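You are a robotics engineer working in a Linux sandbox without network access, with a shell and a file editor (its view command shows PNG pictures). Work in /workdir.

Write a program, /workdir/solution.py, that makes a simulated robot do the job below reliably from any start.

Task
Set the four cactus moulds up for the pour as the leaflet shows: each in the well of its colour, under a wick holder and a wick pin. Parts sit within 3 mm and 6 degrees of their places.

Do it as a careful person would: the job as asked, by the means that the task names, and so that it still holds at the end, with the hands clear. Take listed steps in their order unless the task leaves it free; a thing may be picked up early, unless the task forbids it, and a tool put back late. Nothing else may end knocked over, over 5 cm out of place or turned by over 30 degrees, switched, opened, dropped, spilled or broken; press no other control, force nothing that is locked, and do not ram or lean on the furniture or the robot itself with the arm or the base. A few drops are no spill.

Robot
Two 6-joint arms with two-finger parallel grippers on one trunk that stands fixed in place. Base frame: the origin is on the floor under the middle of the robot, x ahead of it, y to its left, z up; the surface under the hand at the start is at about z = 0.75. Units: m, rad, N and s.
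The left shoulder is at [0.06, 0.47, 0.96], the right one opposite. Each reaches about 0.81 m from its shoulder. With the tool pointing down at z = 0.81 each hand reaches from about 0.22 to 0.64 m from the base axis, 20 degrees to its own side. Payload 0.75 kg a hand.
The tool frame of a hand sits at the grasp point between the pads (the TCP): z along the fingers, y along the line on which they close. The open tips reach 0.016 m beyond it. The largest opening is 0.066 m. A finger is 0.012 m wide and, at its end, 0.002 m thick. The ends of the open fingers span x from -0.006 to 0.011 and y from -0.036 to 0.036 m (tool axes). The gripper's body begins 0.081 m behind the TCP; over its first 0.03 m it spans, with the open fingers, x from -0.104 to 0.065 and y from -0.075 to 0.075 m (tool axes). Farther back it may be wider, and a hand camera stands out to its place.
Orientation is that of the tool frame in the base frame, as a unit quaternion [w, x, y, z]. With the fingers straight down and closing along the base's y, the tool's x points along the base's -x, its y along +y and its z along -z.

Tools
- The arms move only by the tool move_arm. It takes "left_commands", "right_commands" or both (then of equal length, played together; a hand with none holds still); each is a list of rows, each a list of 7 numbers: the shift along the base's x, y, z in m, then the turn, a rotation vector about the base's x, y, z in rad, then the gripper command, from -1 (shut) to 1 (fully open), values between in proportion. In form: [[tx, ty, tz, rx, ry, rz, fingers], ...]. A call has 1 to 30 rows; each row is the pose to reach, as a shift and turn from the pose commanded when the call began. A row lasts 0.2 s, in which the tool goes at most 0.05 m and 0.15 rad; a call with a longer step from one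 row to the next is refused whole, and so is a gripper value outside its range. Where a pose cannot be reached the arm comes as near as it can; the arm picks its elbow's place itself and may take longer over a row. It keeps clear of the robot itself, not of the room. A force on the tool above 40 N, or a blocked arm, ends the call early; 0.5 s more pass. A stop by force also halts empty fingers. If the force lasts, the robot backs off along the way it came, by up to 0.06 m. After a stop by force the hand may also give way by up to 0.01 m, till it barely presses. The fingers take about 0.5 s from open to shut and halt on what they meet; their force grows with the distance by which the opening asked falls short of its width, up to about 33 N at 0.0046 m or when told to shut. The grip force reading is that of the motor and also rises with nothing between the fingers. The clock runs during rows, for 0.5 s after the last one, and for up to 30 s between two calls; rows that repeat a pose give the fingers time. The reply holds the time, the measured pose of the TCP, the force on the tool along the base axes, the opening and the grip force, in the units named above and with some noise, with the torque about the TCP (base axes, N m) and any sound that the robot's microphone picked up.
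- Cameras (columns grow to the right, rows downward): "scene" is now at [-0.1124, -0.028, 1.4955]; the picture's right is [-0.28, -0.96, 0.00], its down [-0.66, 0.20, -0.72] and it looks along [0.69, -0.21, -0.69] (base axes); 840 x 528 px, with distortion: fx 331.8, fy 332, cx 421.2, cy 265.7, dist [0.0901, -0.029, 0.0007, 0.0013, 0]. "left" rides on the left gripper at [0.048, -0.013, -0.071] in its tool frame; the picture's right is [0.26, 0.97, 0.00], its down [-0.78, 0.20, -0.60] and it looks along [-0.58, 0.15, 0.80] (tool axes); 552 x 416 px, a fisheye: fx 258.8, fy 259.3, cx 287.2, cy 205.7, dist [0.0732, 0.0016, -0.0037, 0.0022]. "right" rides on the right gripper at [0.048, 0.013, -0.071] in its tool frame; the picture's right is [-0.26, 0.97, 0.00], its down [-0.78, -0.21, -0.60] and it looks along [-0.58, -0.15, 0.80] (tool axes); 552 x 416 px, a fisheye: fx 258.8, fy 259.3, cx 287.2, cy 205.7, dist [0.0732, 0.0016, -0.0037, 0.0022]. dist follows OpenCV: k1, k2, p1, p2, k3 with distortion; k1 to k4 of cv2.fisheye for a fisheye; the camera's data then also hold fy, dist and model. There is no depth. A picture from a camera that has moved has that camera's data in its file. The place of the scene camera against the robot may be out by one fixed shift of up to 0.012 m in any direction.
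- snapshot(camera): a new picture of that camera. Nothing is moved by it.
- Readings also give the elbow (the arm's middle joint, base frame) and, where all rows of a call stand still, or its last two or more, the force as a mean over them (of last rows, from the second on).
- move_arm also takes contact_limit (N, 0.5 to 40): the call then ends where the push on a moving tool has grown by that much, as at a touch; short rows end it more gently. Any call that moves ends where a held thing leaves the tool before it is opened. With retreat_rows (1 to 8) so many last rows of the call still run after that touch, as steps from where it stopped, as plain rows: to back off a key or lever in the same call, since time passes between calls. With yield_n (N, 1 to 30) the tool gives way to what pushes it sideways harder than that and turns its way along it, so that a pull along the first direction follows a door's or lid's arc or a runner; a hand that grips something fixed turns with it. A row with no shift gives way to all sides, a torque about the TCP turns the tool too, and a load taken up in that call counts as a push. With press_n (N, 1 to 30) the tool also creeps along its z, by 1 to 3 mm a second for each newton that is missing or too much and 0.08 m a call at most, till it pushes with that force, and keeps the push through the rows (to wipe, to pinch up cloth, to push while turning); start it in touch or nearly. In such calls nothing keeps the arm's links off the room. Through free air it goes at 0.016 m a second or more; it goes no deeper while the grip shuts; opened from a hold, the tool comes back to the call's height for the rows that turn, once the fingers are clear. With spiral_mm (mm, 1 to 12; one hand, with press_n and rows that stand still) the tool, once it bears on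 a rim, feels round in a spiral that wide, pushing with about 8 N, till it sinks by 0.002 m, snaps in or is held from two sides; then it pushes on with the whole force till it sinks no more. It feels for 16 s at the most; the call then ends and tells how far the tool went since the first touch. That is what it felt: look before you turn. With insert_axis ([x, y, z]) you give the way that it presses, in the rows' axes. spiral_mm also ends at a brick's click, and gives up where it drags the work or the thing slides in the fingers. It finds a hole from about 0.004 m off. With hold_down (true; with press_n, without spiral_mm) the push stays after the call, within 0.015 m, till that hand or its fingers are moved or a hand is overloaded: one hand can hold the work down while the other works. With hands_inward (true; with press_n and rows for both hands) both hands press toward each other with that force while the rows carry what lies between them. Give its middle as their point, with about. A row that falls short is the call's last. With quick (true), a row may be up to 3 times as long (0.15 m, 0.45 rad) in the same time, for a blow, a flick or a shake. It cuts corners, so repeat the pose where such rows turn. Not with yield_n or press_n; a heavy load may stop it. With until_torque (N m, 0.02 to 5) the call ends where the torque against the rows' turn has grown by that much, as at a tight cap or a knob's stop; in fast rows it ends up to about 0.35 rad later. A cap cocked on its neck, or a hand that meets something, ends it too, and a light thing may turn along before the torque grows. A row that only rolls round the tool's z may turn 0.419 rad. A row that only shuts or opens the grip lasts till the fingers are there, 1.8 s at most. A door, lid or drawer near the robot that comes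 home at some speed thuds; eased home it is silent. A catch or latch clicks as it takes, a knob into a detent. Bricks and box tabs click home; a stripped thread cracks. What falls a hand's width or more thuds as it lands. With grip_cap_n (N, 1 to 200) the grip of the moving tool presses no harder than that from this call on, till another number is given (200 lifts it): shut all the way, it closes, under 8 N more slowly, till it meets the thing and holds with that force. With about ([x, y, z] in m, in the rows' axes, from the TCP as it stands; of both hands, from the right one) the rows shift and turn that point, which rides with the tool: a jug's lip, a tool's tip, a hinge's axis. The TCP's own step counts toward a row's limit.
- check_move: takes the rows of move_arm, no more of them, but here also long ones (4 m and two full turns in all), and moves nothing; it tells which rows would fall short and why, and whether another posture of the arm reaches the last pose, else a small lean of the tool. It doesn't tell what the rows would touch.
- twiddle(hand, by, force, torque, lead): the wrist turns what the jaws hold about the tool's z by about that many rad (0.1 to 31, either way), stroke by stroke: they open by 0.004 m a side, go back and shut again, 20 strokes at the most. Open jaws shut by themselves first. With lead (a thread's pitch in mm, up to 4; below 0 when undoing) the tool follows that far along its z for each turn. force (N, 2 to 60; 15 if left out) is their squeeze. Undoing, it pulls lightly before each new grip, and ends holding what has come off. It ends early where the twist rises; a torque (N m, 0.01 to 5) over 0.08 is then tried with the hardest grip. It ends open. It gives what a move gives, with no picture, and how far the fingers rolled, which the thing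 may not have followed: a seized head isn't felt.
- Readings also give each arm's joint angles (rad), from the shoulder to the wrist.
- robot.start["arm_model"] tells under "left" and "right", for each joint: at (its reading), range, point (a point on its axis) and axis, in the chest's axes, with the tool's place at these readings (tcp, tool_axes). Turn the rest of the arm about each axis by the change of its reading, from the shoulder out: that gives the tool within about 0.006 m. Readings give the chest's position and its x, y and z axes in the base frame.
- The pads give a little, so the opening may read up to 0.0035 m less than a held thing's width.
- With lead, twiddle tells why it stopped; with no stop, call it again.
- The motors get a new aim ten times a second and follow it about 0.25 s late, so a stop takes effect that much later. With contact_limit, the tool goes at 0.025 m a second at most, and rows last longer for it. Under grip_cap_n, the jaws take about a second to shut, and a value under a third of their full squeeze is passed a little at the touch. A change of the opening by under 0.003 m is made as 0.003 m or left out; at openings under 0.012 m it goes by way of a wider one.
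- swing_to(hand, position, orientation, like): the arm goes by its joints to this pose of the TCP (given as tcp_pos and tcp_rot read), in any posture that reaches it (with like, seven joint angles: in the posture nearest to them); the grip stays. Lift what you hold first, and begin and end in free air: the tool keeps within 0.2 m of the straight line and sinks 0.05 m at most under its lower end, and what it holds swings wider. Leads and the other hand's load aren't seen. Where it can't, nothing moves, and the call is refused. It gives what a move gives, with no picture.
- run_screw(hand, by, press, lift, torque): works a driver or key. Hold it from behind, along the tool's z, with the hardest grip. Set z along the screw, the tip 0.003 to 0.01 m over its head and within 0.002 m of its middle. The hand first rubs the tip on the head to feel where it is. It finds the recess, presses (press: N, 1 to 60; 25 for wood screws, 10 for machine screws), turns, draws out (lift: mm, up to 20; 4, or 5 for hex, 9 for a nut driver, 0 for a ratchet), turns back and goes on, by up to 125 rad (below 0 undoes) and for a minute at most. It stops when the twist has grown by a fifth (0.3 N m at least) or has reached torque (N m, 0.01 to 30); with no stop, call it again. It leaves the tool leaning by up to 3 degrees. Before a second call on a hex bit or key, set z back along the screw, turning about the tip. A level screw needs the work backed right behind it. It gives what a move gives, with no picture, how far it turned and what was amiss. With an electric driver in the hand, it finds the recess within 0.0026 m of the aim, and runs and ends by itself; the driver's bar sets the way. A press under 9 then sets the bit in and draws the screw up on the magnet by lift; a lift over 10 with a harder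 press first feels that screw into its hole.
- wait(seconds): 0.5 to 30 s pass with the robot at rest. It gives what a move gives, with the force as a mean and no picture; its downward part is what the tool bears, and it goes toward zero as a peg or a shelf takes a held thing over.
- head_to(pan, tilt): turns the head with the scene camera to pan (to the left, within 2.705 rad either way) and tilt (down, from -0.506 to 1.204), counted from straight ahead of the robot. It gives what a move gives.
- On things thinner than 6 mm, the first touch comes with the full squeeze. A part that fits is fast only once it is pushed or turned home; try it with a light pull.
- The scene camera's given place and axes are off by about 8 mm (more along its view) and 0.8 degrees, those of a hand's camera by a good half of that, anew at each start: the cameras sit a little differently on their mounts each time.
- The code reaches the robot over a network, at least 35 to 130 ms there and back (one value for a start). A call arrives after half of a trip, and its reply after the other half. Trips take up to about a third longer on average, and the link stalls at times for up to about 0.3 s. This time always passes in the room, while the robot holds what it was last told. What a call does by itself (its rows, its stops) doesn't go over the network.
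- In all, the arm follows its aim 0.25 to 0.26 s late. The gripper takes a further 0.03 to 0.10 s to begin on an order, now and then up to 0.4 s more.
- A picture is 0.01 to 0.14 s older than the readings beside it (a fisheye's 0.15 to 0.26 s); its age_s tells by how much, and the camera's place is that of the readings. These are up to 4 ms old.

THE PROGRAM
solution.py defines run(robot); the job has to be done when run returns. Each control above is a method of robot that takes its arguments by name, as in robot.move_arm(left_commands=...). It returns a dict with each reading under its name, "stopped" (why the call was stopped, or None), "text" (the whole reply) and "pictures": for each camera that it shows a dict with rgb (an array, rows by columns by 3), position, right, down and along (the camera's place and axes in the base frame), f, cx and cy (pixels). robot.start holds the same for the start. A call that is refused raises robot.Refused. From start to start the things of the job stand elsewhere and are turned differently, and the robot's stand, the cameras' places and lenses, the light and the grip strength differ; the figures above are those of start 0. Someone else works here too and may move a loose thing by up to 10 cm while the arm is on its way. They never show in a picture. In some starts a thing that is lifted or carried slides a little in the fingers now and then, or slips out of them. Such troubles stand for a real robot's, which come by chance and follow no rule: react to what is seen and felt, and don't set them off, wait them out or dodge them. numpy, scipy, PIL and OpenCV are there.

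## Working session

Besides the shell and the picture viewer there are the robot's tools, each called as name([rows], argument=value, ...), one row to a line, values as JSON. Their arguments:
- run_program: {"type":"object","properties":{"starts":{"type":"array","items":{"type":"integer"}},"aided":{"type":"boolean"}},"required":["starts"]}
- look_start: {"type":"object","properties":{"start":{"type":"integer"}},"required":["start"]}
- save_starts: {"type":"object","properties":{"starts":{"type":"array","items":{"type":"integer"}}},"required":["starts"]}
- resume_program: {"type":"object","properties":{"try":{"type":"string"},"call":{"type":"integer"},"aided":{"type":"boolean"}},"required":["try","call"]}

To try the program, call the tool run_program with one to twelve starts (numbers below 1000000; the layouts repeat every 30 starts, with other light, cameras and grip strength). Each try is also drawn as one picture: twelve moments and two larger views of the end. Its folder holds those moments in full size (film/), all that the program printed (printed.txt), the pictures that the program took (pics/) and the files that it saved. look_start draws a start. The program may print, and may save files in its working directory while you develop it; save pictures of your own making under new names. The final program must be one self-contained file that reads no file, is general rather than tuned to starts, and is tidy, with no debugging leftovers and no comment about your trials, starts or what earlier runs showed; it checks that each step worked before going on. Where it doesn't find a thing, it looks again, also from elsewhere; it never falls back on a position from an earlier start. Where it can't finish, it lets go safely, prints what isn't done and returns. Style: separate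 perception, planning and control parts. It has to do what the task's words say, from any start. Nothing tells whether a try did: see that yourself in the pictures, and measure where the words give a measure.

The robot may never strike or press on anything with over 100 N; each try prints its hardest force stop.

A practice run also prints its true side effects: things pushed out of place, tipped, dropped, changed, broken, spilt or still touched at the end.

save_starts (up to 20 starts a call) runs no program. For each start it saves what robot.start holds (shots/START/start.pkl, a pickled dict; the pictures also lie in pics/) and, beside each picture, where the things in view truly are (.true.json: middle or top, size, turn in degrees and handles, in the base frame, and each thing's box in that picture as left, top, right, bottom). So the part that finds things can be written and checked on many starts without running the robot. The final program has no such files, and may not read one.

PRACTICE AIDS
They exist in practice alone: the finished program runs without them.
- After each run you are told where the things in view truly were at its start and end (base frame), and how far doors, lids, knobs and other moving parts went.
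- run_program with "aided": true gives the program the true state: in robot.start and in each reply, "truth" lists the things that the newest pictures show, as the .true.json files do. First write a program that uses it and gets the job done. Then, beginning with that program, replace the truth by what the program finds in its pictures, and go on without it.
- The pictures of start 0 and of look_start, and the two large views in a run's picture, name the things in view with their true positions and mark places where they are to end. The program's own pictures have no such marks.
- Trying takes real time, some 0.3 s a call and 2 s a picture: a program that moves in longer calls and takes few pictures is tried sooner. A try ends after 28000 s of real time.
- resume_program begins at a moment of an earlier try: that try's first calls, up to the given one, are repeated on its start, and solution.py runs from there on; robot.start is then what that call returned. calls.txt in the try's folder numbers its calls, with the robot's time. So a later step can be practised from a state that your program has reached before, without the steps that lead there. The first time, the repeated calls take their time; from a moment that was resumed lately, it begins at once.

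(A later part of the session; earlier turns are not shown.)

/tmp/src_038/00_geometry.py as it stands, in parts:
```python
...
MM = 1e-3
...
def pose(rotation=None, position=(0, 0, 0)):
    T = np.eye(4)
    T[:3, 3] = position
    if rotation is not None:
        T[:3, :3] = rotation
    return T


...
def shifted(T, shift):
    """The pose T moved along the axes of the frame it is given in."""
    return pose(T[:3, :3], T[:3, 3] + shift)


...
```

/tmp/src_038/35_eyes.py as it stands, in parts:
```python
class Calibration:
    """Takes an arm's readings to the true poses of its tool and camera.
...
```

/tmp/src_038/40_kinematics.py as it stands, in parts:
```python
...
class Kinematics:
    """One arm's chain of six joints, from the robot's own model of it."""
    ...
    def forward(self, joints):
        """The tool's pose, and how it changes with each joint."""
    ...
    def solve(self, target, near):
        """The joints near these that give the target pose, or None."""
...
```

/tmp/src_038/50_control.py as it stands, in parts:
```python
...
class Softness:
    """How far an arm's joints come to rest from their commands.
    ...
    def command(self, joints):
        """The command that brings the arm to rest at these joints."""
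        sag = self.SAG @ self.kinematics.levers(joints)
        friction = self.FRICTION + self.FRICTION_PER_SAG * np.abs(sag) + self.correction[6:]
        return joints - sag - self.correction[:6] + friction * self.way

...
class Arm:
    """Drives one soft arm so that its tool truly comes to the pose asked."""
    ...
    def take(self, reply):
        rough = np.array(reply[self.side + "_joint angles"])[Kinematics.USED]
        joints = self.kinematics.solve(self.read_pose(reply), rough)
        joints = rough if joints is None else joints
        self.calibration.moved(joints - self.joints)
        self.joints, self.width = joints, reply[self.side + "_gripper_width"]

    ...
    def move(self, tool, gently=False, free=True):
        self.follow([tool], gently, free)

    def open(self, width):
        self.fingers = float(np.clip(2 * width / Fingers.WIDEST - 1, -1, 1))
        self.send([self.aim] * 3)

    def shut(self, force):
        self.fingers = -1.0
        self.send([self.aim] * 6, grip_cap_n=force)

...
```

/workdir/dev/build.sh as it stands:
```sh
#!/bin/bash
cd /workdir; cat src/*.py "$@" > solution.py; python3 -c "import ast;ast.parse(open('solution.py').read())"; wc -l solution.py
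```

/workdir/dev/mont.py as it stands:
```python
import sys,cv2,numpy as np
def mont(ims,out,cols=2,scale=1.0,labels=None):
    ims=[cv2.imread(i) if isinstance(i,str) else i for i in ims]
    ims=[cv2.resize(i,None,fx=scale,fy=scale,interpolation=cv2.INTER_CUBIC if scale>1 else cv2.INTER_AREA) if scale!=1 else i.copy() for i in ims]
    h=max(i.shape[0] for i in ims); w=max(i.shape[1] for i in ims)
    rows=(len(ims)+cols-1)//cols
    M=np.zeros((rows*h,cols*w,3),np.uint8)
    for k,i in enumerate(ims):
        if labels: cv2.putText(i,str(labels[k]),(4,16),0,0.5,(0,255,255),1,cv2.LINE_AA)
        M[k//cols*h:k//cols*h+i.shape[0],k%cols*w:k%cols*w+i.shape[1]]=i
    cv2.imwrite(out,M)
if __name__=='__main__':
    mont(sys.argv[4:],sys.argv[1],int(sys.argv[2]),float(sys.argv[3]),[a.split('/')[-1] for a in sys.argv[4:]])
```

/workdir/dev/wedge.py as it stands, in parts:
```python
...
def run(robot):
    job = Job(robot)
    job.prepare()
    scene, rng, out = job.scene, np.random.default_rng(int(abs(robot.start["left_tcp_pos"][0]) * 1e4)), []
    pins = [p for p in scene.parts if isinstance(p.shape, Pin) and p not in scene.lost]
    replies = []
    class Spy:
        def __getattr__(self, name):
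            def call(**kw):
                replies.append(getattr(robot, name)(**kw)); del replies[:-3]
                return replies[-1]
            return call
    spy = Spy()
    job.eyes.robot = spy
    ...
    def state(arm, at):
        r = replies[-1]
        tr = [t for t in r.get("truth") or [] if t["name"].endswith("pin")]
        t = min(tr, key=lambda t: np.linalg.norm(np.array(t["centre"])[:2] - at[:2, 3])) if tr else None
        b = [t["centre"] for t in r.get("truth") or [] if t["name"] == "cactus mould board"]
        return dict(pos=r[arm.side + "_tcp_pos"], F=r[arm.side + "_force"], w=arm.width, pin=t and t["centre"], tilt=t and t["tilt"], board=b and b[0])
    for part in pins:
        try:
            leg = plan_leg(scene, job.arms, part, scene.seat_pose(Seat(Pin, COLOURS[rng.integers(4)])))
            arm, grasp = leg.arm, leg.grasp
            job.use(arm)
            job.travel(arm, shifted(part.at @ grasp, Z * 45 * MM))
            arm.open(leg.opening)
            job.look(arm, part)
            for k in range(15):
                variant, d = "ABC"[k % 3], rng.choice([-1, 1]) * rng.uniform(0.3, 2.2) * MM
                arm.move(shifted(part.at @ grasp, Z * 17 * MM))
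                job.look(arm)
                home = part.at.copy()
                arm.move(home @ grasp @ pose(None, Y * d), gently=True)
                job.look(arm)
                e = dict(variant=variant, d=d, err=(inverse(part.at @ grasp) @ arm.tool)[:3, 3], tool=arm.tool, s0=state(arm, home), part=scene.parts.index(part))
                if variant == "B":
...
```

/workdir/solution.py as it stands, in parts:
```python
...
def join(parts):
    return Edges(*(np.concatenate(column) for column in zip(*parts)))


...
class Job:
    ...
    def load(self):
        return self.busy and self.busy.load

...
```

run_program(starts=[774,2046,625,37,1022,1023], aided=true)

```text
start 774: the program ran to its end; ended at 94 s after 52 calls; force stops 0; side effects: none; picture: runs/043_start774/film.png
truly, at the start (base frame, m): pink cactus mould middle [0.465, 0.235, 0.779], turned -90.0 degrees; three-hole wick holder middle [0.465, -0.28, 0.773], turned -90.0 degrees; wick pin middle [0.335, -0.24, 0.792], turned -90.0 degrees; blue cactus mould middle [0.365, 0.235, 0.779], turned -90.0 degrees; three-hole wick holder middle [0.465, -0.32, 0.773], turned -90.0 degrees; wick pin middle [0.335, -0.29, 0.792], turned -90.0 degrees; yellow cactus mould middle [0.465, 0.147, 0.779], turned -90.0 degrees; three-hole wick holder middle [0.465, -0.36, 0.773], turned -90.0 degrees; wick pin middle [0.335, -0.34, 0.792], turned -90.0 degrees; purple cactus mould middle [0.365, 0.147, 0.779], turned -90.0 degrees; three-hole wick holder middle [0.465, -0.4, 0.773], turned -90.0 degrees; wick pin middle [0.335, -0.39, 0.792], turned -90.0 degrees; cactus mould board middle [0.405, -0.07, 0.778], turned -90.0 degrees; mould stand middle [0.465, -0.07, 0.789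], turned -90.0 degrees; brown mailer box middle [0.602, 0.35, 0.763], turned -88.0 degrees; seven-cup succulent mould middle [0.611, -0.113, 0.836], turned -80.0 degrees
truly, at the end (base frame, m): pink cactus mould middle [0.465, 0.235, 0.779], turned -90.0 degrees; three-hole wick holder middle [0.465, -0.28, 0.773], turned -90.0 degrees; wick pin middle [0.335, -0.24, 0.792], turned -90.0 degrees; blue cactus mould middle [0.365, 0.235, 0.779], turned -90.0 degrees; three-hole wick holder middle [0.465, -0.32, 0.773], turned -90.0 degrees; wick pin middle [0.335, -0.29, 0.792], turned -90.0 degrees; yellow cactus mould middle [0.465, 0.147, 0.779], turned -90.0 degrees; three-hole wick holder middle [0.465, -0.36, 0.773], turned -90.0 degrees; wick pin middle [0.335, -0.34, 0.792], turned -90.0 degrees; purple cactus mould middle [0.365, 0.147, 0.779], turned -90.0 degrees; three-hole wick holder middle [0.465, -0.4, 0.773], turned -90.0 degrees; wick pin middle [0.335, -0.39, 0.792], turned -90.0 degrees; cactus mould board middle [0.405, -0.07, 0.778], turned -90.0 degrees; flat daisy mould middle [0.623, -0.511, 0.755], turned -77.0 degrees; pink heart mould middle [0.634, -0.291, 0.756], turned -87.0 degrees; mould stand middle [0.465, -0.07, 0.789], turned -90.0 degrees
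truly, parts that move: kitchen scale tare button slides from 0 (shut) to 2 (open) mm: -0 at the start, -0 to -0 on the way, -0 at the end
KeyError('right_tcp_pos')
KeyError('right_tcp_pos')
KeyError('right_tcp_pos')
KeyError('right_tcp_pos')
0 0

start 2046: the program ran to its end; ended at 90 s after 48 calls; force stops 0; side effects: none; picture: runs/043_start2046/film.png
truly, at the start (base frame, m): pink cactus mould middle [0.515, 0.185, 0.779], turned -90.0 degrees; three-hole wick holder middle [0.515, -0.33, 0.773], turned -90.0 degrees; wick pin middle [0.385, -0.29, 0.792], turned -90.0 degrees; blue cactus mould middle [0.415, 0.185, 0.779], turned -90.0 degrees; three-hole wick holder middle [0.515, -0.37, 0.773], turned -90.0 degrees; wick pin middle [0.385, -0.34, 0.792], turned -90.0 degrees; yellow cactus mould middle [0.515, 0.097, 0.779], turned -90.0 degrees; three-hole wick holder middle [0.515, -0.41, 0.773], turned -90.0 degrees; wick pin middle [0.385, -0.39, 0.792], turned -90.0 degrees; purple cactus mould middle [0.415, 0.097, 0.779], turned -90.0 degrees; three-hole wick holder middle [0.515, -0.45, 0.773], turned -90.0 degrees; wick pin middle [0.385, -0.44, 0.792], turned -90.0 degrees; cactus mould board middle [0.455, -0.12, 0.778], turned -90.0 degrees; mould stand middle [0.515, -0.12, 0.789], turned -90.0 degrees; kitchen scale tare button middle [0.639, -0.03, 0.769], slid to -0.0 (shut 0.0, open 0.002); seven-cup succulent mould middle [0.661, -0.163, 0.836], turned -80.0 degrees
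truly, at the end (base frame, m): pink cactus mould middle [0.515, 0.185, 0.779], turned -90.0 degrees; three-hole wick holder middle [0.515, -0.33, 0.773], turned -90.0 degrees; wick pin middle [0.385, -0.29, 0.792], turned -90.0 degrees; blue cactus mould middle [0.415, 0.185, 0.779], turned -90.0 degrees; three-hole wick holder middle [0.515, -0.37, 0.773], turned -90.0 degrees; wick pin middle [0.385, -0.34, 0.792], turned -90.0 degrees; yellow cactus mould middle [0.515, 0.097, 0.779], turned -90.0 degrees; three-hole wick holder middle [0.515, -0.41, 0.773], turned -90.0 degrees; wick pin middle [0.385, -0.39, 0.792], turned -90.0 degrees; purple cactus mould middle [0.415, 0.097, 0.779], turned -90.0 degrees; three-hole wick holder middle [0.515, -0.45, 0.773], turned -90.0 degrees; wick pin middle [0.385, -0.44, 0.792], turned -90.0 degrees; cactus mould board middle [0.455, -0.12, 0.778], turned -90.0 degrees; mould stand middle [0.515, -0.12, 0.789], turned -90.0 degrees; seven-cup succulent mould middle [0.661, -0.163, 0.836], turned -80.0 degrees; pink heart mould middle [0.684, -0.341, 0.756], turned -87.0 degrees
truly, parts that move: kitchen scale tare button slides from 0 (shut) to 2 (open) mm: -0 at the start, -0 to -0 on the way, -0 at the end
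KeyError('right_tcp_pos')
KeyError('right_tcp_pos')
KeyError('right_tcp_pos')
KeyError('right_tcp_pos')
0 0

start 625: the program ran to its end; ended at 88 s after 49 calls; force stops 0; side effects: none; picture: runs/043_start625/film.png
truly, at the start (base frame, m): pink cactus mould middle [0.515, 0.085, 0.779], turned -90.0 degrees; three-hole wick holder middle [0.515, -0.43, 0.773], turned -90.0 degrees; wick pin middle [0.385, -0.39, 0.792], turned -90.0 degrees; blue cactus mould middle [0.415, 0.085, 0.779], turned -90.0 degrees; three-hole wick holder middle [0.515, -0.47, 0.773], turned -90.0 degrees; wick pin middle [0.385, -0.44, 0.792], turned -90.0 degrees; yellow cactus mould middle [0.515, -0.003, 0.779], turned -90.0 degrees; three-hole wick holder middle [0.515, -0.51, 0.773], turned -90.0 degrees; wick pin middle [0.385, -0.49, 0.792], turned -90.0 degrees; purple cactus mould middle [0.415, -0.003, 0.779], turned -90.0 degrees; three-hole wick holder middle [0.515, -0.55, 0.773], turned -90.0 degrees; wick pin middle [0.385, -0.54, 0.792], turned -90.0 degrees; cactus mould board middle [0.455, -0.22, 0.778], turned -90.0 degrees; mould stand middle [0.515, -0.22, 0.789], turned -90.0 degrees; seven-cup succulent mould middle [0.661, -0.263, 0.836], turned -80.0 degrees; kitchen scale tare button middle [0.639, -0.13, 0.769], slid to -0.0 (shut 0.0, open 0.002)
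truly, at the end (base frame, m): pink cactus mould middle [0.515, 0.085, 0.779], turned -90.0 degrees; three-hole wick holder middle [0.515, -0.43, 0.773], turned -90.0 degrees; wick pin middle [0.385, -0.39, 0.792], turned -90.0 degrees; blue cactus mould middle [0.415, 0.085, 0.779], turned -90.0 degrees; three-hole wick holder middle [0.515, -0.47, 0.773], turned -90.0 degrees; wick pin middle [0.385, -0.44, 0.792], turned -90.0 degrees; yellow cactus mould middle [0.515, -0.003, 0.779], turned -90.0 degrees; three-hole wick holder middle [0.515, -0.51, 0.773], turned -90.0 degrees; wick pin middle [0.385, -0.49, 0.792], turned -90.0 degrees; purple cactus mould middle [0.415, -0.003, 0.779], turned -90.0 degrees; three-hole wick holder middle [0.515, -0.55, 0.773], turned -90.0 degrees; wick pin middle [0.385, -0.54, 0.792], turned -90.0 degrees; cactus mould board middle [0.455, -0.22, 0.778], turned -90.0 degrees; mould stand middle [0.515, -0.22, 0.789], turned -90.0 degrees; pink heart mould middle [0.684, -0.441, 0.756], turned -87.0 degrees; flat daisy mould middle [0.673, -0.661, 0.755], turned -77.0 degrees
truly, parts that move: kitchen scale tare button slides from 0 (shut) to 2 (open) mm: -0 at the start, -0 to -0 on the way, -0 at the end
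KeyError('right_tcp_pos')
KeyError('right_tcp_pos')
KeyError('right_tcp_pos')
KeyError('right_tcp_pos')
0 0

start 37: the program ran to its end; ended at 99 s after 53 calls; force stops 0; side effects: none; picture: runs/043_start37/film.png
truly, at the start (base frame, m): pink cactus mould middle [0.415, 0.235, 0.779], turned -90.0 degrees; three-hole wick holder middle [0.415, -0.28, 0.773], turned -90.0 degrees; wick pin middle [0.285, -0.24, 0.792], turned -90.0 degrees; blue cactus mould middle [0.315, 0.235, 0.779], turned -90.0 degrees; three-hole wick holder middle [0.415, -0.32, 0.773], turned -90.0 degrees; wick pin middle [0.285, -0.29, 0.792], turned -90.0 degrees; yellow cactus mould middle [0.415, 0.147, 0.779], turned -90.0 degrees; three-hole wick holder middle [0.415, -0.36, 0.773], turned -90.0 degrees; wick pin middle [0.285, -0.34, 0.792], turned -90.0 degrees; purple cactus mould middle [0.315, 0.147, 0.779], turned -90.0 degrees; three-hole wick holder middle [0.415, -0.4, 0.773], turned -90.0 degrees; wick pin middle [0.285, -0.39, 0.792], turned -90.0 degrees; mould stand middle [0.415, -0.07, 0.789], turned -90.0 degrees; cactus mould board middle [0.355, -0.07, 0.778], turned -90.0 degrees; seven-cup succulent mould middle [0.561, -0.113, 0.836], turned -80.0 degrees; kitchen scale tare button middle [0.539, 0.02, 0.769], slid to -0.0 (shut 0.0, open 0.002)
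truly, at the end (base frame, m): pink cactus mould middle [0.415, 0.235, 0.779], turned -90.0 degrees; three-hole wick holder middle [0.415, -0.28, 0.773], turned -90.0 degrees; wick pin middle [0.285, -0.24, 0.792], turned -90.0 degrees; blue cactus mould middle [0.315, 0.235, 0.779], turned -90.0 degrees; three-hole wick holder middle [0.415, -0.32, 0.773], turned -90.0 degrees; wick pin middle [0.285, -0.29, 0.792], turned -90.0 degrees; yellow cactus mould middle [0.415, 0.147, 0.779], turned -90.0 degrees; three-hole wick holder middle [0.415, -0.36, 0.773], turned -90.0 degrees; wick pin middle [0.285, -0.34, 0.792], turned -90.0 degrees; purple cactus mould middle [0.315, 0.147, 0.779], turned -90.0 degrees; three-hole wick holder middle [0.415, -0.4, 0.773], turned -90.0 degrees; wick pin middle [0.285, -0.39, 0.792], turned -90.0 degrees; cactus mould board middle [0.355, -0.07, 0.778], turned -90.0 degrees; mould stand middle [0.415, -0.07, 0.789], turned -90.0 degrees; pink heart mould middle [0.584, -0.291, 0.756], turned -87.0 degrees; flat daisy mould middle [0.573, -0.511, 0.755], turned -77.0 degrees
truly, parts that move: kitchen scale tare button slides from 0 (shut) to 2 (open) mm: -0 at the start, -0 to -0 on the way, -0 at the end
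KeyError('right_tcp_pos')
KeyError('right_tcp_pos')
KeyError('right_tcp_pos')
KeyError('right_tcp_pos')
0 0

start 1022: the program ran to its end; ended at 101 s after 51 calls; force stops 0; side effects: none; picture: runs/043_start1022/film.png
truly, at the start (base frame, m): pink cactus mould middle [0.415, 0.285, 0.779], turned -90.0 degrees; three-hole wick holder middle [0.415, -0.23, 0.773], turned -90.0 degrees; wick pin middle [0.285, -0.19, 0.792], turned -90.0 degrees; blue cactus mould middle [0.315, 0.285, 0.779], turned -90.0 degrees; three-hole wick holder middle [0.415, -0.27, 0.773], turned -90.0 degrees; wick pin middle [0.285, -0.24, 0.792], turned -90.0 degrees; yellow cactus mould middle [0.415, 0.197, 0.779], turned -90.0 degrees; three-hole wick holder middle [0.415, -0.31, 0.773], turned -90.0 degrees; wick pin middle [0.285, -0.29, 0.792], turned -90.0 degrees; purple cactus mould middle [0.315, 0.197, 0.779], turned -90.0 degrees; three-hole wick holder middle [0.415, -0.35, 0.773], turned -90.0 degrees; wick pin middle [0.285, -0.34, 0.792], turned -90.0 degrees; cactus mould board middle [0.355, -0.02, 0.778], turned -90.0 degrees; mould stand middle [0.415, -0.02, 0.789], turned -90.0 degrees; seven-cup succulent mould middle [0.561, -0.063, 0.836], turned -80.0 degrees; kitchen scale tare button middle [0.539, 0.07, 0.769], slid to -0.0 (shut 0.0, open 0.002)
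truly, at the end (base frame, m): pink cactus mould middle [0.415, 0.285, 0.779], turned -90.0 degrees; three-hole wick holder middle [0.415, -0.23, 0.773], turned -90.0 degrees; wick pin middle [0.285, -0.19, 0.792], turned -90.0 degrees; blue cactus mould middle [0.315, 0.285, 0.779], turned -90.0 degrees; three-hole wick holder middle [0.415, -0.27, 0.773], turned -90.0 degrees; wick pin middle [0.285, -0.24, 0.792], turned -90.0 degrees; yellow cactus mould middle [0.415, 0.197, 0.779], turned -90.0 degrees; three-hole wick holder middle [0.415, -0.31, 0.773], turned -90.0 degrees; wick pin middle [0.285, -0.29, 0.792], turned -90.0 degrees; purple cactus mould middle [0.315, 0.197, 0.779], turned -90.0 degrees; three-hole wick holder middle [0.415, -0.35, 0.773], turned -90.0 degrees; wick pin middle [0.285, -0.34, 0.792], turned -90.0 degrees; cactus mould board middle [0.355, -0.02, 0.778], turned -90.0 degrees; flat daisy mould middle [0.573, -0.461, 0.755], turned -77.0 degrees; pink heart mould middle [0.584, -0.241, 0.756], turned -87.0 degrees; small flower mould middle [0.535, -0.533, 0.756], turned -65.0 degrees
truly, parts that move: kitchen scale tare button slides from 0 (shut) to 2 (open) mm: -0 at the start, -0 to -0 on the way, -0 at the end; heat dial turns from 0 (shut) to 252 (open) degrees: 0 at the start, 0 to 0 on the way, 0 at the end
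KeyError('right_tcp_pos')
KeyError('right_tcp_pos')
KeyError('right_tcp_pos')
KeyError('right_tcp_pos')
0 0

start 1023: the program ran to its end; ended at 87 s after 48 calls; force stops 0; side effects: none; picture: runs/043_start1023/film.png
truly, at the start (base frame, m): pink cactus mould middle [0.415, 0.185, 0.779], turned -90.0 degrees; three-hole wick holder middle [0.415, -0.33, 0.773], turned -90.0 degrees; wick pin middle [0.285, -0.29, 0.792], turned -90.0 degrees; blue cactus mould middle [0.315, 0.185, 0.779], turned -90.0 degrees; three-hole wick holder middle [0.415, -0.37, 0.773], turned -90.0 degrees; wick pin middle [0.285, -0.34, 0.792], turned -90.0 degrees; yellow cactus mould middle [0.415, 0.097, 0.779], turned -90.0 degrees; three-hole wick holder middle [0.415, -0.41, 0.773], turned -90.0 degrees; wick pin middle [0.285, -0.39, 0.792], turned -90.0 degrees; purple cactus mould middle [0.315, 0.097, 0.779], turned -90.0 degrees; three-hole wick holder middle [0.415, -0.45, 0.773], turned -90.0 degrees; wick pin middle [0.285, -0.44, 0.792], turned -90.0 degrees; mould stand middle [0.415, -0.12, 0.789], turned -90.0 degrees; cactus mould board middle [0.355, -0.12, 0.778], turned -90.0 degrees; seven-cup succulent mould middle [0.561, -0.163, 0.836], turned -80.0 degrees; kitchen scale tare button middle [0.539, -0.03, 0.769], slid to -0.0 (shut 0.0, open 0.002)
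truly, at the end (base frame, m): pink cactus mould middle [0.415, 0.185, 0.779], turned -90.0 degrees; three-hole wick holder middle [0.415, -0.33, 0.773], turned -90.0 degrees; wick pin middle [0.285, -0.29, 0.792], turned -90.0 degrees; blue cactus mould middle [0.315, 0.185, 0.779], turned -90.0 degrees; three-hole wick holder middle [0.415, -0.37, 0.773], turned -90.0 degrees; wick pin middle [0.285, -0.34, 0.792], turned -90.0 degrees; yellow cactus mould middle [0.415, 0.097, 0.779], turned -90.0 degrees; three-hole wick holder middle [0.415, -0.41, 0.773], turned -90.0 degrees; wick pin middle [0.285, -0.39, 0.792], turned -90.0 degrees; purple cactus mould middle [0.315, 0.097, 0.779], turned -90.0 degrees; three-hole wick holder middle [0.415, -0.45, 0.773], turned -90.0 degrees; wick pin middle [0.285, -0.44, 0.792], turned -90.0 degrees; cactus mould board middle [0.355, -0.12, 0.778], turned -90.0 degrees; mould stand middle [0.415, -0.12, 0.789], turned -90.0 degrees; pink heart mould middle [0.584, -0.341, 0.756], turned -87.0 degrees; seven-cup succulent mould middle [0.561, -0.163, 0.836], turned -80.0 degrees
truly, parts that move: kitchen scale tare button slides from 0 (shut) to 2 (open) mm: -0 at the start, -0 to -0 on the way, -0 at the end
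KeyError('right_tcp_pos')
KeyError('right_tcp_pos')
KeyError('right_tcp_pos')
KeyError('right_tcp_pos')
0 0
```

```bash
cd /workdir && python3 - <<'EOF'
s=open('dev/wedge.py').read()
s=s.replace("replies = []","latest = {}").replace("""replies.append(getattr(robot, name)(**kw)); del replies[:-3]
                return replies[-1]""","""r = getattr(robot, name)(**kw)
                latest.update(r)
                return r""").replace("r = replies[-1]","r = latest").replace("range(15)","range(24)")
open('dev/wedge.py','w').write(s)
EOF
dev/build.sh dev/wedge.py; grep -n "latest" dev/wedge.py
```

```text
2295 solution.py
12:    latest = {}
17:                latest.update(r)
25:        r = latest
```

run_program(starts=[774,2046,625], aided=true)

```text
start 774: the program ran to its end; ended at 1270 s after 832 calls; force stops 0; side effects: none; picture: runs/044_start774/film.png
truly, at the start (base frame, m): pink cactus mould middle [0.465, 0.235, 0.779], turned -90.0 degrees; three-hole wick holder middle [0.465, -0.28, 0.773], turned -90.0 degrees; wick pin middle [0.335, -0.24, 0.792], turned -90.0 degrees; blue cactus mould middle [0.365, 0.235, 0.779], turned -90.0 degrees; three-hole wick holder middle [0.465, -0.32, 0.773], turned -90.0 degrees; wick pin middle [0.335, -0.29, 0.792], turned -90.0 degrees; yellow cactus mould middle [0.465, 0.147, 0.779], turned -90.0 degrees; three-hole wick holder middle [0.465, -0.36, 0.773], turned -90.0 degrees; wick pin middle [0.335, -0.34, 0.792], turned -90.0 degrees; purple cactus mould middle [0.365, 0.147, 0.779], turned -90.0 degrees; three-hole wick holder middle [0.465, -0.4, 0.773], turned -90.0 degrees; wick pin middle [0.335, -0.39, 0.792], turned -90.0 degrees; cactus mould board middle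 [0.405, -0.07, 0.778], turned -90.0 degrees; mould stand middle [0.465, -0.07, 0.789], turned -90.0 degrees; brown mailer box middle [0.602, 0.35, 0.763], turned -88.0 degrees; seven-cup succulent mould middle [0.611, -0.113, 0.836], turned -80.0 degrees
truly, at the end (base frame, m): pink cactus mould middle [0.465, 0.235, 0.779], turned -90.0 degrees; three-hole wick holder middle [0.465, -0.28, 0.773], turned -90.0 degrees; wick pin middle [0.335, -0.24, 0.792], turned -93.0 degrees; blue cactus mould middle [0.365, 0.235, 0.779], turned -90.0 degrees; three-hole wick holder middle [0.465, -0.32, 0.773], turned -90.0 degrees; wick pin middle [0.335, -0.289, 0.792], turned -113.0 degrees; yellow cactus mould middle [0.465, 0.147, 0.779], turned -90.0 degrees; three-hole wick holder middle [0.465, -0.36, 0.773], turned -90.0 degrees; wick pin middle [0.335, -0.34, 0.792], turned -95.0 degrees; purple cactus mould middle [0.365, 0.147, 0.779], turned -90.0 degrees; three-hole wick holder middle [0.465, -0.4, 0.773], turned -90.0 degrees; wick pin middle [0.334, -0.39, 0.792], turned -99.0 degrees; cactus mould board middle [0.405, -0.07, 0.778], turned -90.0 degrees; flat daisy mould middle [0.623, -0.511, 0.755], turned -77.0 degrees; small flower mould middle [0.585, -0.583, 0.756], turned -65.0 degrees; pink heart mould middle [0.634, -0.291, 0.756], turned -87.0 degrees
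truly, parts that move: kitchen scale tare button slides from 0 (shut) to 2 (open) mm: -0 at the start, -0 to -0 on the way, -0 at the end
96 0

start 2046: the program ran to its end; ended at 1287 s after 828 calls; force stops 0; side effects: none; picture: runs/044_start2046/film.png
truly, at the start (base frame, m): pink cactus mould middle [0.515, 0.185, 0.779], turned -90.0 degrees; three-hole wick holder middle [0.515, -0.33, 0.773], turned -90.0 degrees; wick pin middle [0.385, -0.29, 0.792], turned -90.0 degrees; blue cactus mould middle [0.415, 0.185, 0.779], turned -90.0 degrees; three-hole wick holder middle [0.515, -0.37, 0.773], turned -90.0 degrees; wick pin middle [0.385, -0.34, 0.792], turned -90.0 degrees; yellow cactus mould middle [0.515, 0.097, 0.779], turned -90.0 degrees; three-hole wick holder middle [0.515, -0.41, 0.773], turned -90.0 degrees; wick pin middle [0.385, -0.39, 0.792], turned -90.0 degrees; purple cactus mould middle [0.415, 0.097, 0.779], turned -90.0 degrees; three-hole wick holder middle [0.515, -0.45, 0.773], turned -90.0 degrees; wick pin middle [0.385, -0.44, 0.792], turned -90.0 degrees; cactus mould board middle [0.455, -0.12, 0.778], turned -90.0 degrees; mould stand middle [0.515, -0.12, 0.789], turned -90.0 degrees; kitchen scale tare button middle [0.639, -0.03, 0.769], slid to -0.0 (shut 0.0, open 0.002); seven-cup succulent mould middle [0.661, -0.163, 0.836], turned -80.0 degrees
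truly, at the end (base frame, m): pink cactus mould middle [0.515, 0.185, 0.779], turned -90.0 degrees; three-hole wick holder middle [0.515, -0.33, 0.773], turned -90.0 degrees; wick pin middle [0.385, -0.29, 0.792], turned -108.0 degrees; blue cactus mould middle [0.415, 0.185, 0.779], turned -90.0 degrees; three-hole wick holder middle [0.515, -0.37, 0.773], turned -90.0 degrees; wick pin middle [0.385, -0.339, 0.792], turned -106.0 degrees; yellow cactus mould middle [0.515, 0.097, 0.779], turned -90.0 degrees; three-hole wick holder middle [0.515, -0.41, 0.773], turned -90.0 degrees; wick pin middle [0.385, -0.389, 0.792], turned -107.0 degrees; purple cactus mould middle [0.415, 0.097, 0.779], turned -90.0 degrees; three-hole wick holder middle [0.515, -0.45, 0.773], turned -90.0 degrees; wick pin middle [0.386, -0.44, 0.792], turned -105.0 degrees; cactus mould board middle [0.455, -0.12, 0.778], turned -90.0 degrees; mould stand middle [0.515, -0.12, 0.789], turned -90.0 degrees; pink heart mould middle [0.684, -0.341, 0.756], turned -87.0 degrees; flat daisy mould middle [0.673, -0.561, 0.755], turned -77.0 degrees
truly, parts that move: kitchen scale tare button slides from 0 (shut) to 2 (open) mm: -0 at the start, -0 to -0 on the way, -0 at the end
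96 0

start 625: the program ran to its end; ended at 1283 s after 829 calls; force stops 0; side effects: none; picture: runs/044_start625/film.png
truly, at the start (base frame, m): pink cactus mould middle [0.515, 0.085, 0.779], turned -90.0 degrees; three-hole wick holder middle [0.515, -0.43, 0.773], turned -90.0 degrees; wick pin middle [0.385, -0.39, 0.792], turned -90.0 degrees; blue cactus mould middle [0.415, 0.085, 0.779], turned -90.0 degrees; three-hole wick holder middle [0.515, -0.47, 0.773], turned -90.0 degrees; wick pin middle [0.385, -0.44, 0.792], turned -90.0 degrees; yellow cactus mould middle [0.515, -0.003, 0.779], turned -90.0 degrees; three-hole wick holder middle [0.515, -0.51, 0.773], turned -90.0 degrees; wick pin middle [0.385, -0.49, 0.792], turned -90.0 degrees; purple cactus mould middle [0.415, -0.003, 0.779], turned -90.0 degrees; three-hole wick holder middle [0.515, -0.55, 0.773], turned -90.0 degrees; wick pin middle [0.385, -0.54, 0.792], turned -90.0 degrees; cactus mould board middle [0.455, -0.22, 0.778], turned -90.0 degrees; mould stand middle [0.515, -0.22, 0.789], turned -90.0 degrees; seven-cup succulent mould middle [0.661, -0.263, 0.836], turned -80.0 degrees; kitchen scale tare button middle [0.639, -0.13, 0.769], slid to -0.0 (shut 0.0, open 0.002)
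truly, at the end (base frame, m): pink cactus mould middle [0.515, 0.085, 0.779], turned -90.0 degrees; three-hole wick holder middle [0.515, -0.43, 0.773], turned -90.0 degrees; wick pin middle [0.385, -0.39, 0.792], turned -88.0 degrees; blue cactus mould middle [0.415, 0.085, 0.779], turned -90.0 degrees; three-hole wick holder middle [0.515, -0.47, 0.773], turned -90.0 degrees; wick pin middle [0.385, -0.44, 0.792], turned -101.0 degrees; yellow cactus mould middle [0.515, -0.003, 0.779], turned -90.0 degrees; three-hole wick holder middle [0.515, -0.51, 0.773], turned -90.0 degrees; wick pin middle [0.385, -0.489, 0.792], turned -81.0 degrees; purple cactus mould middle [0.415, -0.003, 0.779], turned -90.0 degrees; three-hole wick holder middle [0.515, -0.55, 0.773], turned -90.0 degrees; wick pin middle [0.385, -0.54, 0.792], turned -87.0 degrees; cactus mould board middle [0.455, -0.22, 0.778], turned -90.0 degrees; mould stand middle [0.515, -0.22, 0.789], turned -90.0 degrees; pink heart mould middle [0.684, -0.441, 0.756], turned -87.0 degrees; flat daisy mould middle [0.673, -0.661, 0.755], turned -77.0 degrees
truly, parts that move: kitchen scale tare button slides from 0 (shut) to 2 (open) mm: -0 at the start, -0 to -0 on the way, -0 at the end
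96 0
```

```bash
cd /workdir && cp /tmp/final_038.py solution.py && python3 - <<'EOF'
import pickle,glob,numpy as np
E=sum((pickle.load(open(f,'rb')) for f in glob.glob('runs/044*/wedge.pkl')),[])
f1=lambda v:'['+' '.join('%.1f'%x for x in np.ravel(v))+']'
for v in 'ABC':
  for lo,hi in((0,.7),(.7,1.4),(1.4,2),(2,5)):
    S=[e for e in E if e['variant']==v and lo<=abs(e['err'][1])*1e3<hi]
    if not S: continue
    g=lambda f:np.array([f(e) for e in S])
    print(v,lo,hi,len(S),'tilt',np.bincount(g(lambda e:int(e['s1']['tilt'])),minlength=4),'rise %.1f±%.1f min %.1f'%(g(lambda e:e['rise'][2]*1e3).mean(),g(lambda e:e['rise'][2]*1e3).std(),g(lambda e:e['rise'][2]*1e3).min()),'Fz %.1f min %.1f'%(g(lambda e:e['s2']['F'][2]).mean(),g(lambda e:e['s2']['F'][2]).min()),'dFz shut %.1f'%g(lambda e:e['s1']['F'][2]-e['s0']['F'][2]).mean(),'pin rise min %.0f'%g(lambda e:(e['s2']['pin'][2]-e['s1']['pin'][2])*1e3).min(), 'w %.1f'%g(lambda e:e['s1']['w']*1e3).mean())
print('errz',f1(np.percentile([e['err'][2]*1e3 for e in E],[0,10,50,90,100])),'errx',f1(np.percentile([e['err'][0]*1e3 for e in E],[0,10,50,90,100])))
for e in sorted(E,key=lambda e:e['s2']['F'][2])[:5]+[e for e in E if e['s1']['tilt']>=3][:6]: print(e['variant'],f1(e['err']*1e3),e['s0']['tilt'],e['s1']['tilt'],f1((np.array(e['s1']['pin'])-e['s0']['pin'])*1e3),f1(e['s1']['F']),f1(e['s2']['F']),f1(e['rise']*1e3),e['s1']['w'])
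EOF
python3 - <<'EOF'
import cv2,sys
sys.path.insert(0,'/workdir/dev')
from mont import mont
ims=[cv2.resize(cv2.imread(f'/workdir/runs/040_start2046/pics/{n}_right.png')[100:280,180:400],None,fx=2,fy=2,interpolation=cv2.INTER_CUBIC) for n in(491,493,499)]
mont(ims,'/workdir/v/a.png',3,1,[491,493,499])
EOF
```

```text
A 0 0.7 26 tilt [23  3  0  0] rise 5.7±0.7 min 4.5 Fz -2.3 min -3.3 dFz shut 2.7 pin rise min 4 w 12.8
A 0.7 1.4 27 tilt [16 11  0  0] rise 5.7±0.6 min 4.7 Fz -2.5 min -3.3 dFz shut 2.6 pin rise min 4 w 12.8
A 1.4 2 25 tilt [11 14  0  0] rise 5.9±0.7 min 4.6 Fz -2.4 min -3.2 dFz shut 3.2 pin rise min 4 w 12.7
A 2 5 18 tilt [ 5 13  0  0] rise 6.0±0.6 min 4.8 Fz -2.8 min -4.0 dFz shut 2.7 pin rise min 5 w 12.8
B 0 0.7 30 tilt [26  4  0  0] rise 6.0±0.8 min 4.8 Fz -2.3 min -3.4 dFz shut 2.5 pin rise min 4 w 12.7
B 0.7 1.4 26 tilt [15 10  1  0] rise 5.6±0.5 min 4.4 Fz -2.7 min -3.7 dFz shut 1.7 pin rise min 4 w 12.7
B 1.4 2 22 tilt [13  8  1  0] rise 5.6±0.5 min 4.8 Fz -2.5 min -3.3 dFz shut 2.5 pin rise min 4 w 12.6
B 2 5 18 tilt [7 8 3 0] rise 5.9±0.7 min 4.7 Fz -2.5 min -3.6 dFz shut 2.4 pin rise min 4 w 12.7
C 0 0.7 26 tilt [21  5  0  0] rise 5.7±0.7 min 4.4 Fz -2.4 min -3.8 dFz shut 2.4 pin rise min 4 w 13.1
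C 0.7 1.4 34 tilt [21 13  0  0] rise 5.6±0.6 min 4.5 Fz -2.5 min -3.8 dFz shut 1.8 pin rise min 4 w 13.0
C 1.4 2 21 tilt [ 8 13  0  0] rise 5.9±0.7 min 3.9 Fz -2.5 min -3.6 dFz shut 1.2 pin rise min 4 w 13.0
C 2 5 15 tilt [9 6 0 0] rise 6.0±0.6 min 4.7 Fz -2.2 min -3.3 dFz shut 1.6 pin rise min 4 w 13.0
errz [-1.7 -0.7 -0.0 0.8 1.6] errx [-1.4 -0.7 0.0 0.7 1.7]
A [-0.6 2.1 0.5] 0 0 [-1.0 0.0 0.0] [1.6 -0.2 3.4] [0.1 -0.5 -4.0] [-0.2 -0.6 5.5] 0.0126
A [-0.2 -2.2 -0.9] 0 1 [0.0 0.0 0.0] [-1.0 0.1 4.0] [0.5 0.8 -3.8] [-1.1 0.1 4.8] 0.0129
C [-0.1 -0.1 1.6] 0 0 [0.0 0.0 0.0] [-0.9 -0.5 3.3] [0.0 0.3 -3.8] [-1.4 -0.1 5.0] 0.0133
C [0.4 0.9 0.8] 0 0 [1.0 0.0 0.0] [-0.2 -1.9 4.9] [0.6 -0.6 -3.8] [-1.0 0.3 5.5] 0.0129
B [-0.4 1.0 -0.2] 0 0 [-1.0 0.0 0.0] [0.8 0.4 2.0] [1.3 -0.4 -3.7] [-0.3 -0.5 6.5] 0.0129
```

View /workdir/v/a.png

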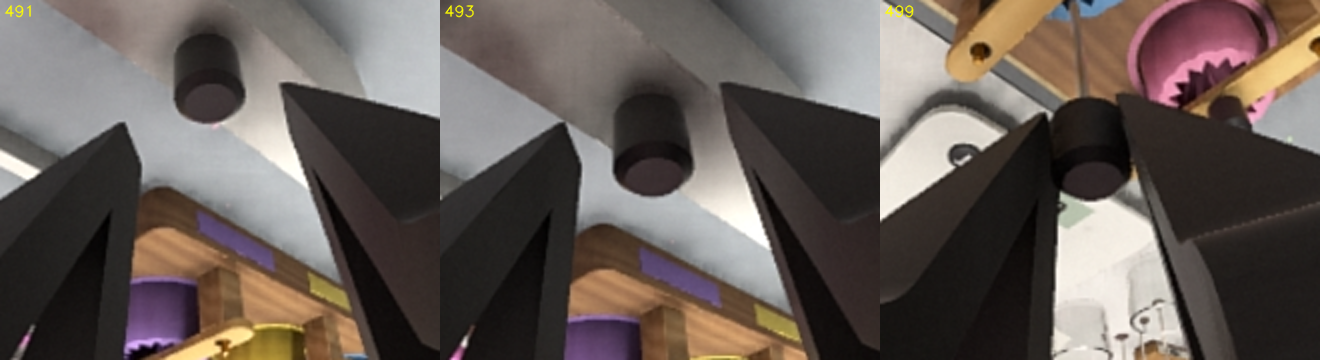

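```bash
cd /workdir && python3 - <<'EOF'
import pickle,numpy as np
L=pickle.load(open('runs/037_start774/log.pkl','rb'))
m=L[0]['model']
def plain(x):
    if isinstance(x,dict): return {k:plain(v) for k,v in x.items()}
    if isinstance(x,(list,tuple,np.ndarray)): return [plain(v) for v in x]
    return x.item() if isinstance(x,np.generic) else x
open('dev/tug.py','w').write('''

MODEL = %r


def run(robot):
    r = robot.wait(seconds=0.5)
    arm = Arm.__new__(Arm)
    arm.robot, arm.side = robot, "right"
    arm.kinematics = k = Kinematics(MODEL["right"], pose(np.array(r["chest axes"]).T, r["chest position"]))
    arm.calibration, arm.softness = Calibration(k, np.eye(4)), Softness(k)
    arm.joints, arm.fingers, arm.load = k.home, -1.0, None
    arm.take(r)
    arm.softness.way = np.sign(arm.joints - k.solve(shifted(arm.tool, Z * 17 * MM), arm.joints)) * 0.97
    arm.aim = k.forward(arm.softness.command(arm.joints))[0]

    def tell(what):
        r = robot.wait(seconds=0.5)
        tr = robot.snapshot(camera="right").get("truth") or []
        b = [np.round(np.array(t["centre"]) * 1e3) for t in tr if t["name"] == "cactus mould board"]
        p = min([t for t in tr if t["name"].endswith("pin")], key=lambda t: np.linalg.norm(np.array(t["centre"])[:2] - r["right_tcp_pos"][:2]))
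        print(what, np.round((arm.tool - start)[:3, 3] * 1e3, 1), r["right_force"], r["right_gripper_width"], *b, np.round(np.array(p["centre"]) * 1e3), p["tilt"])
    start = arm.tool
    tell("begin")
    for attempt in range(3):
        arm.move(shifted(start, Z * 4 * MM), gently=True, free=False)
        tell("tug")
        if (arm.tool - start)[2, 3] > 2 * MM:
            break
        arm.move(start, gently=True, free=False)
        tell("back")
        arm.open(0.029)
        tell("open")
        arm.shut(15)
        tell("shut")
    arm.move(shifted(start, Z * 56 * MM), gently=True, free=False)
    tell("lift")
''' % plain(m))
EOF
dev/build.sh dev/tug.py
```

```text
2264 solution.py
```

resume_program(try="040_start2046", call=493, aided=true)

```text
start 2046: the program ran to its end; ended at 829 s after 33 calls; force stops 0; side effects: wick pin is still touched; picture: runs/045_start2046/film.png
truly, at the start (base frame, m): pink cactus mould middle [0.515, 0.185, 0.779], turned -90.0 degrees; three-hole wick holder middle [0.515, -0.33, 0.773], turned -90.0 degrees; wick pin middle [0.385, -0.29, 0.792], turned -90.0 degrees; blue cactus mould middle [0.415, 0.185, 0.779], turned -90.0 degrees; three-hole wick holder middle [0.515, -0.37, 0.773], turned -90.0 degrees; wick pin middle [0.385, -0.34, 0.792], turned -90.0 degrees; yellow cactus mould middle [0.515, 0.097, 0.779], turned -90.0 degrees; three-hole wick holder middle [0.515, -0.41, 0.773], turned -90.0 degrees; wick pin middle [0.385, -0.39, 0.792], turned -90.0 degrees; purple cactus mould middle [0.415, 0.097, 0.779], turned -90.0 degrees; three-hole wick holder middle [0.515, -0.45, 0.773], turned -90.0 degrees; wick pin middle [0.385, -0.44, 0.792], turned -90.0 degrees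; cactus mould board middle [0.455, -0.12, 0.778], turned -90.0 degrees; mould stand middle [0.515, -0.12, 0.789], turned -90.0 degrees; kitchen scale tare button middle [0.639, -0.03, 0.769], slid to -0.0 (shut 0.0, open 0.002); seven-cup succulent mould middle [0.661, -0.163, 0.836], turned -80.0 degrees
truly, at the end (base frame, m): pink cactus mould middle [0.515, 0.0, 0.787], turned -90.0 degrees; three-hole wick holder middle [0.513, 0.0, 0.81], turned -90.0 degrees; wick pin middle [0.514, 0.0, 0.799], turned -91.0 degrees; blue cactus mould middle [0.514, -0.08, 0.787], turned -90.0 degrees; three-hole wick holder middle [0.513, -0.079, 0.81], turned -90.0 degrees; wick pin middle [0.513, -0.079, 0.799], turned -90.0 degrees; yellow cactus mould middle [0.514, -0.16, 0.787], turned -90.0 degrees; three-hole wick holder middle [0.513, -0.16, 0.81], turned -90.0 degrees; wick pin middle [0.514, -0.16, 0.799], turned -99.0 degrees; purple cactus mould middle [0.513, -0.24, 0.787], turned -90.0 degrees; three-hole wick holder middle [0.514, -0.24, 0.81], turned -90.0 degrees; wick pin middle [0.382, -0.442, 0.847], turned -82.0 degrees; cactus mould board middle [0.454, -0.12, 0.778], turned -90.0 degrees; flat daisy mould middle [0.673, -0.561, 0.755], turned -77.0 degrees; pink heart mould middle [0.684, -0.341, 0.756], turned -87.0 degrees; small flower mould middle [0.635, -0.633, 0.756], turned -65.0 degrees
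truly, parts that move: kitchen scale tare button slides from 0 (shut) to 2 (open) mm: -0 at the start, -0 to -0 on the way, -0 at the end
begin [0. 0. 0.] [-1.3, -0.8, 2.8] 0.0133 [ 455. -120.  778.] [ 386. -441.  792.] 3
tug [-1.5  0.4  0.3] [2.1, 0.8, -7.2] 0.0133 [ 454. -120.  778.] [ 384. -441.  792.] 2
back [-1.   0.1  0.8] [-0.5, -1.3, 2.1] 0.0129 [ 454. -120.  778.] [ 385. -441.  792.] 2
open [0.2 0.7 0.8] [2.6, 0.4, -1.3] 0.0289 [ 454. -120.  778.] [ 385. -441.  792.] 2
shut [0.3 0.7 1. ] [1.3, -0.7, 0.4] 0.0129 [ 454. -120.  778.] [ 385. -441.  792.] 2
tug [-0.9  1.2  1.3] [1.7, 0.5, -3.8] 0.0129 [ 454. -120.  778.] [ 383. -441.  792.] 1
back [-0.6  0.9  1.5] [-4.2, -0.7, 5.4] 0.0129 [ 454. -120.  778.] [ 383. -441.  792.] 1
open [0.3 1.1 0.8] [-1.3, -1.1, 1.3] 0.0289 [ 454. -120.  778.] [ 382. -439.  792.] 0
shut [1.7 2.8 0.8] [-2.2, 0.5, 3.4] 0.0129 [ 454. -120.  778.] [ 383. -440.  792.] 1
tug [0.4 3.2 3. ] [1.8, 0.5, -2.3] 0.0129 [ 454. -120.  778.] [ 382. -440.  794.] 1
lift [-0.1  1.1 55.6] [1.7, 0.6, -2.6] 0.0129 [ 454. -120.  778.] [ 382. -442.  847.] 1
```

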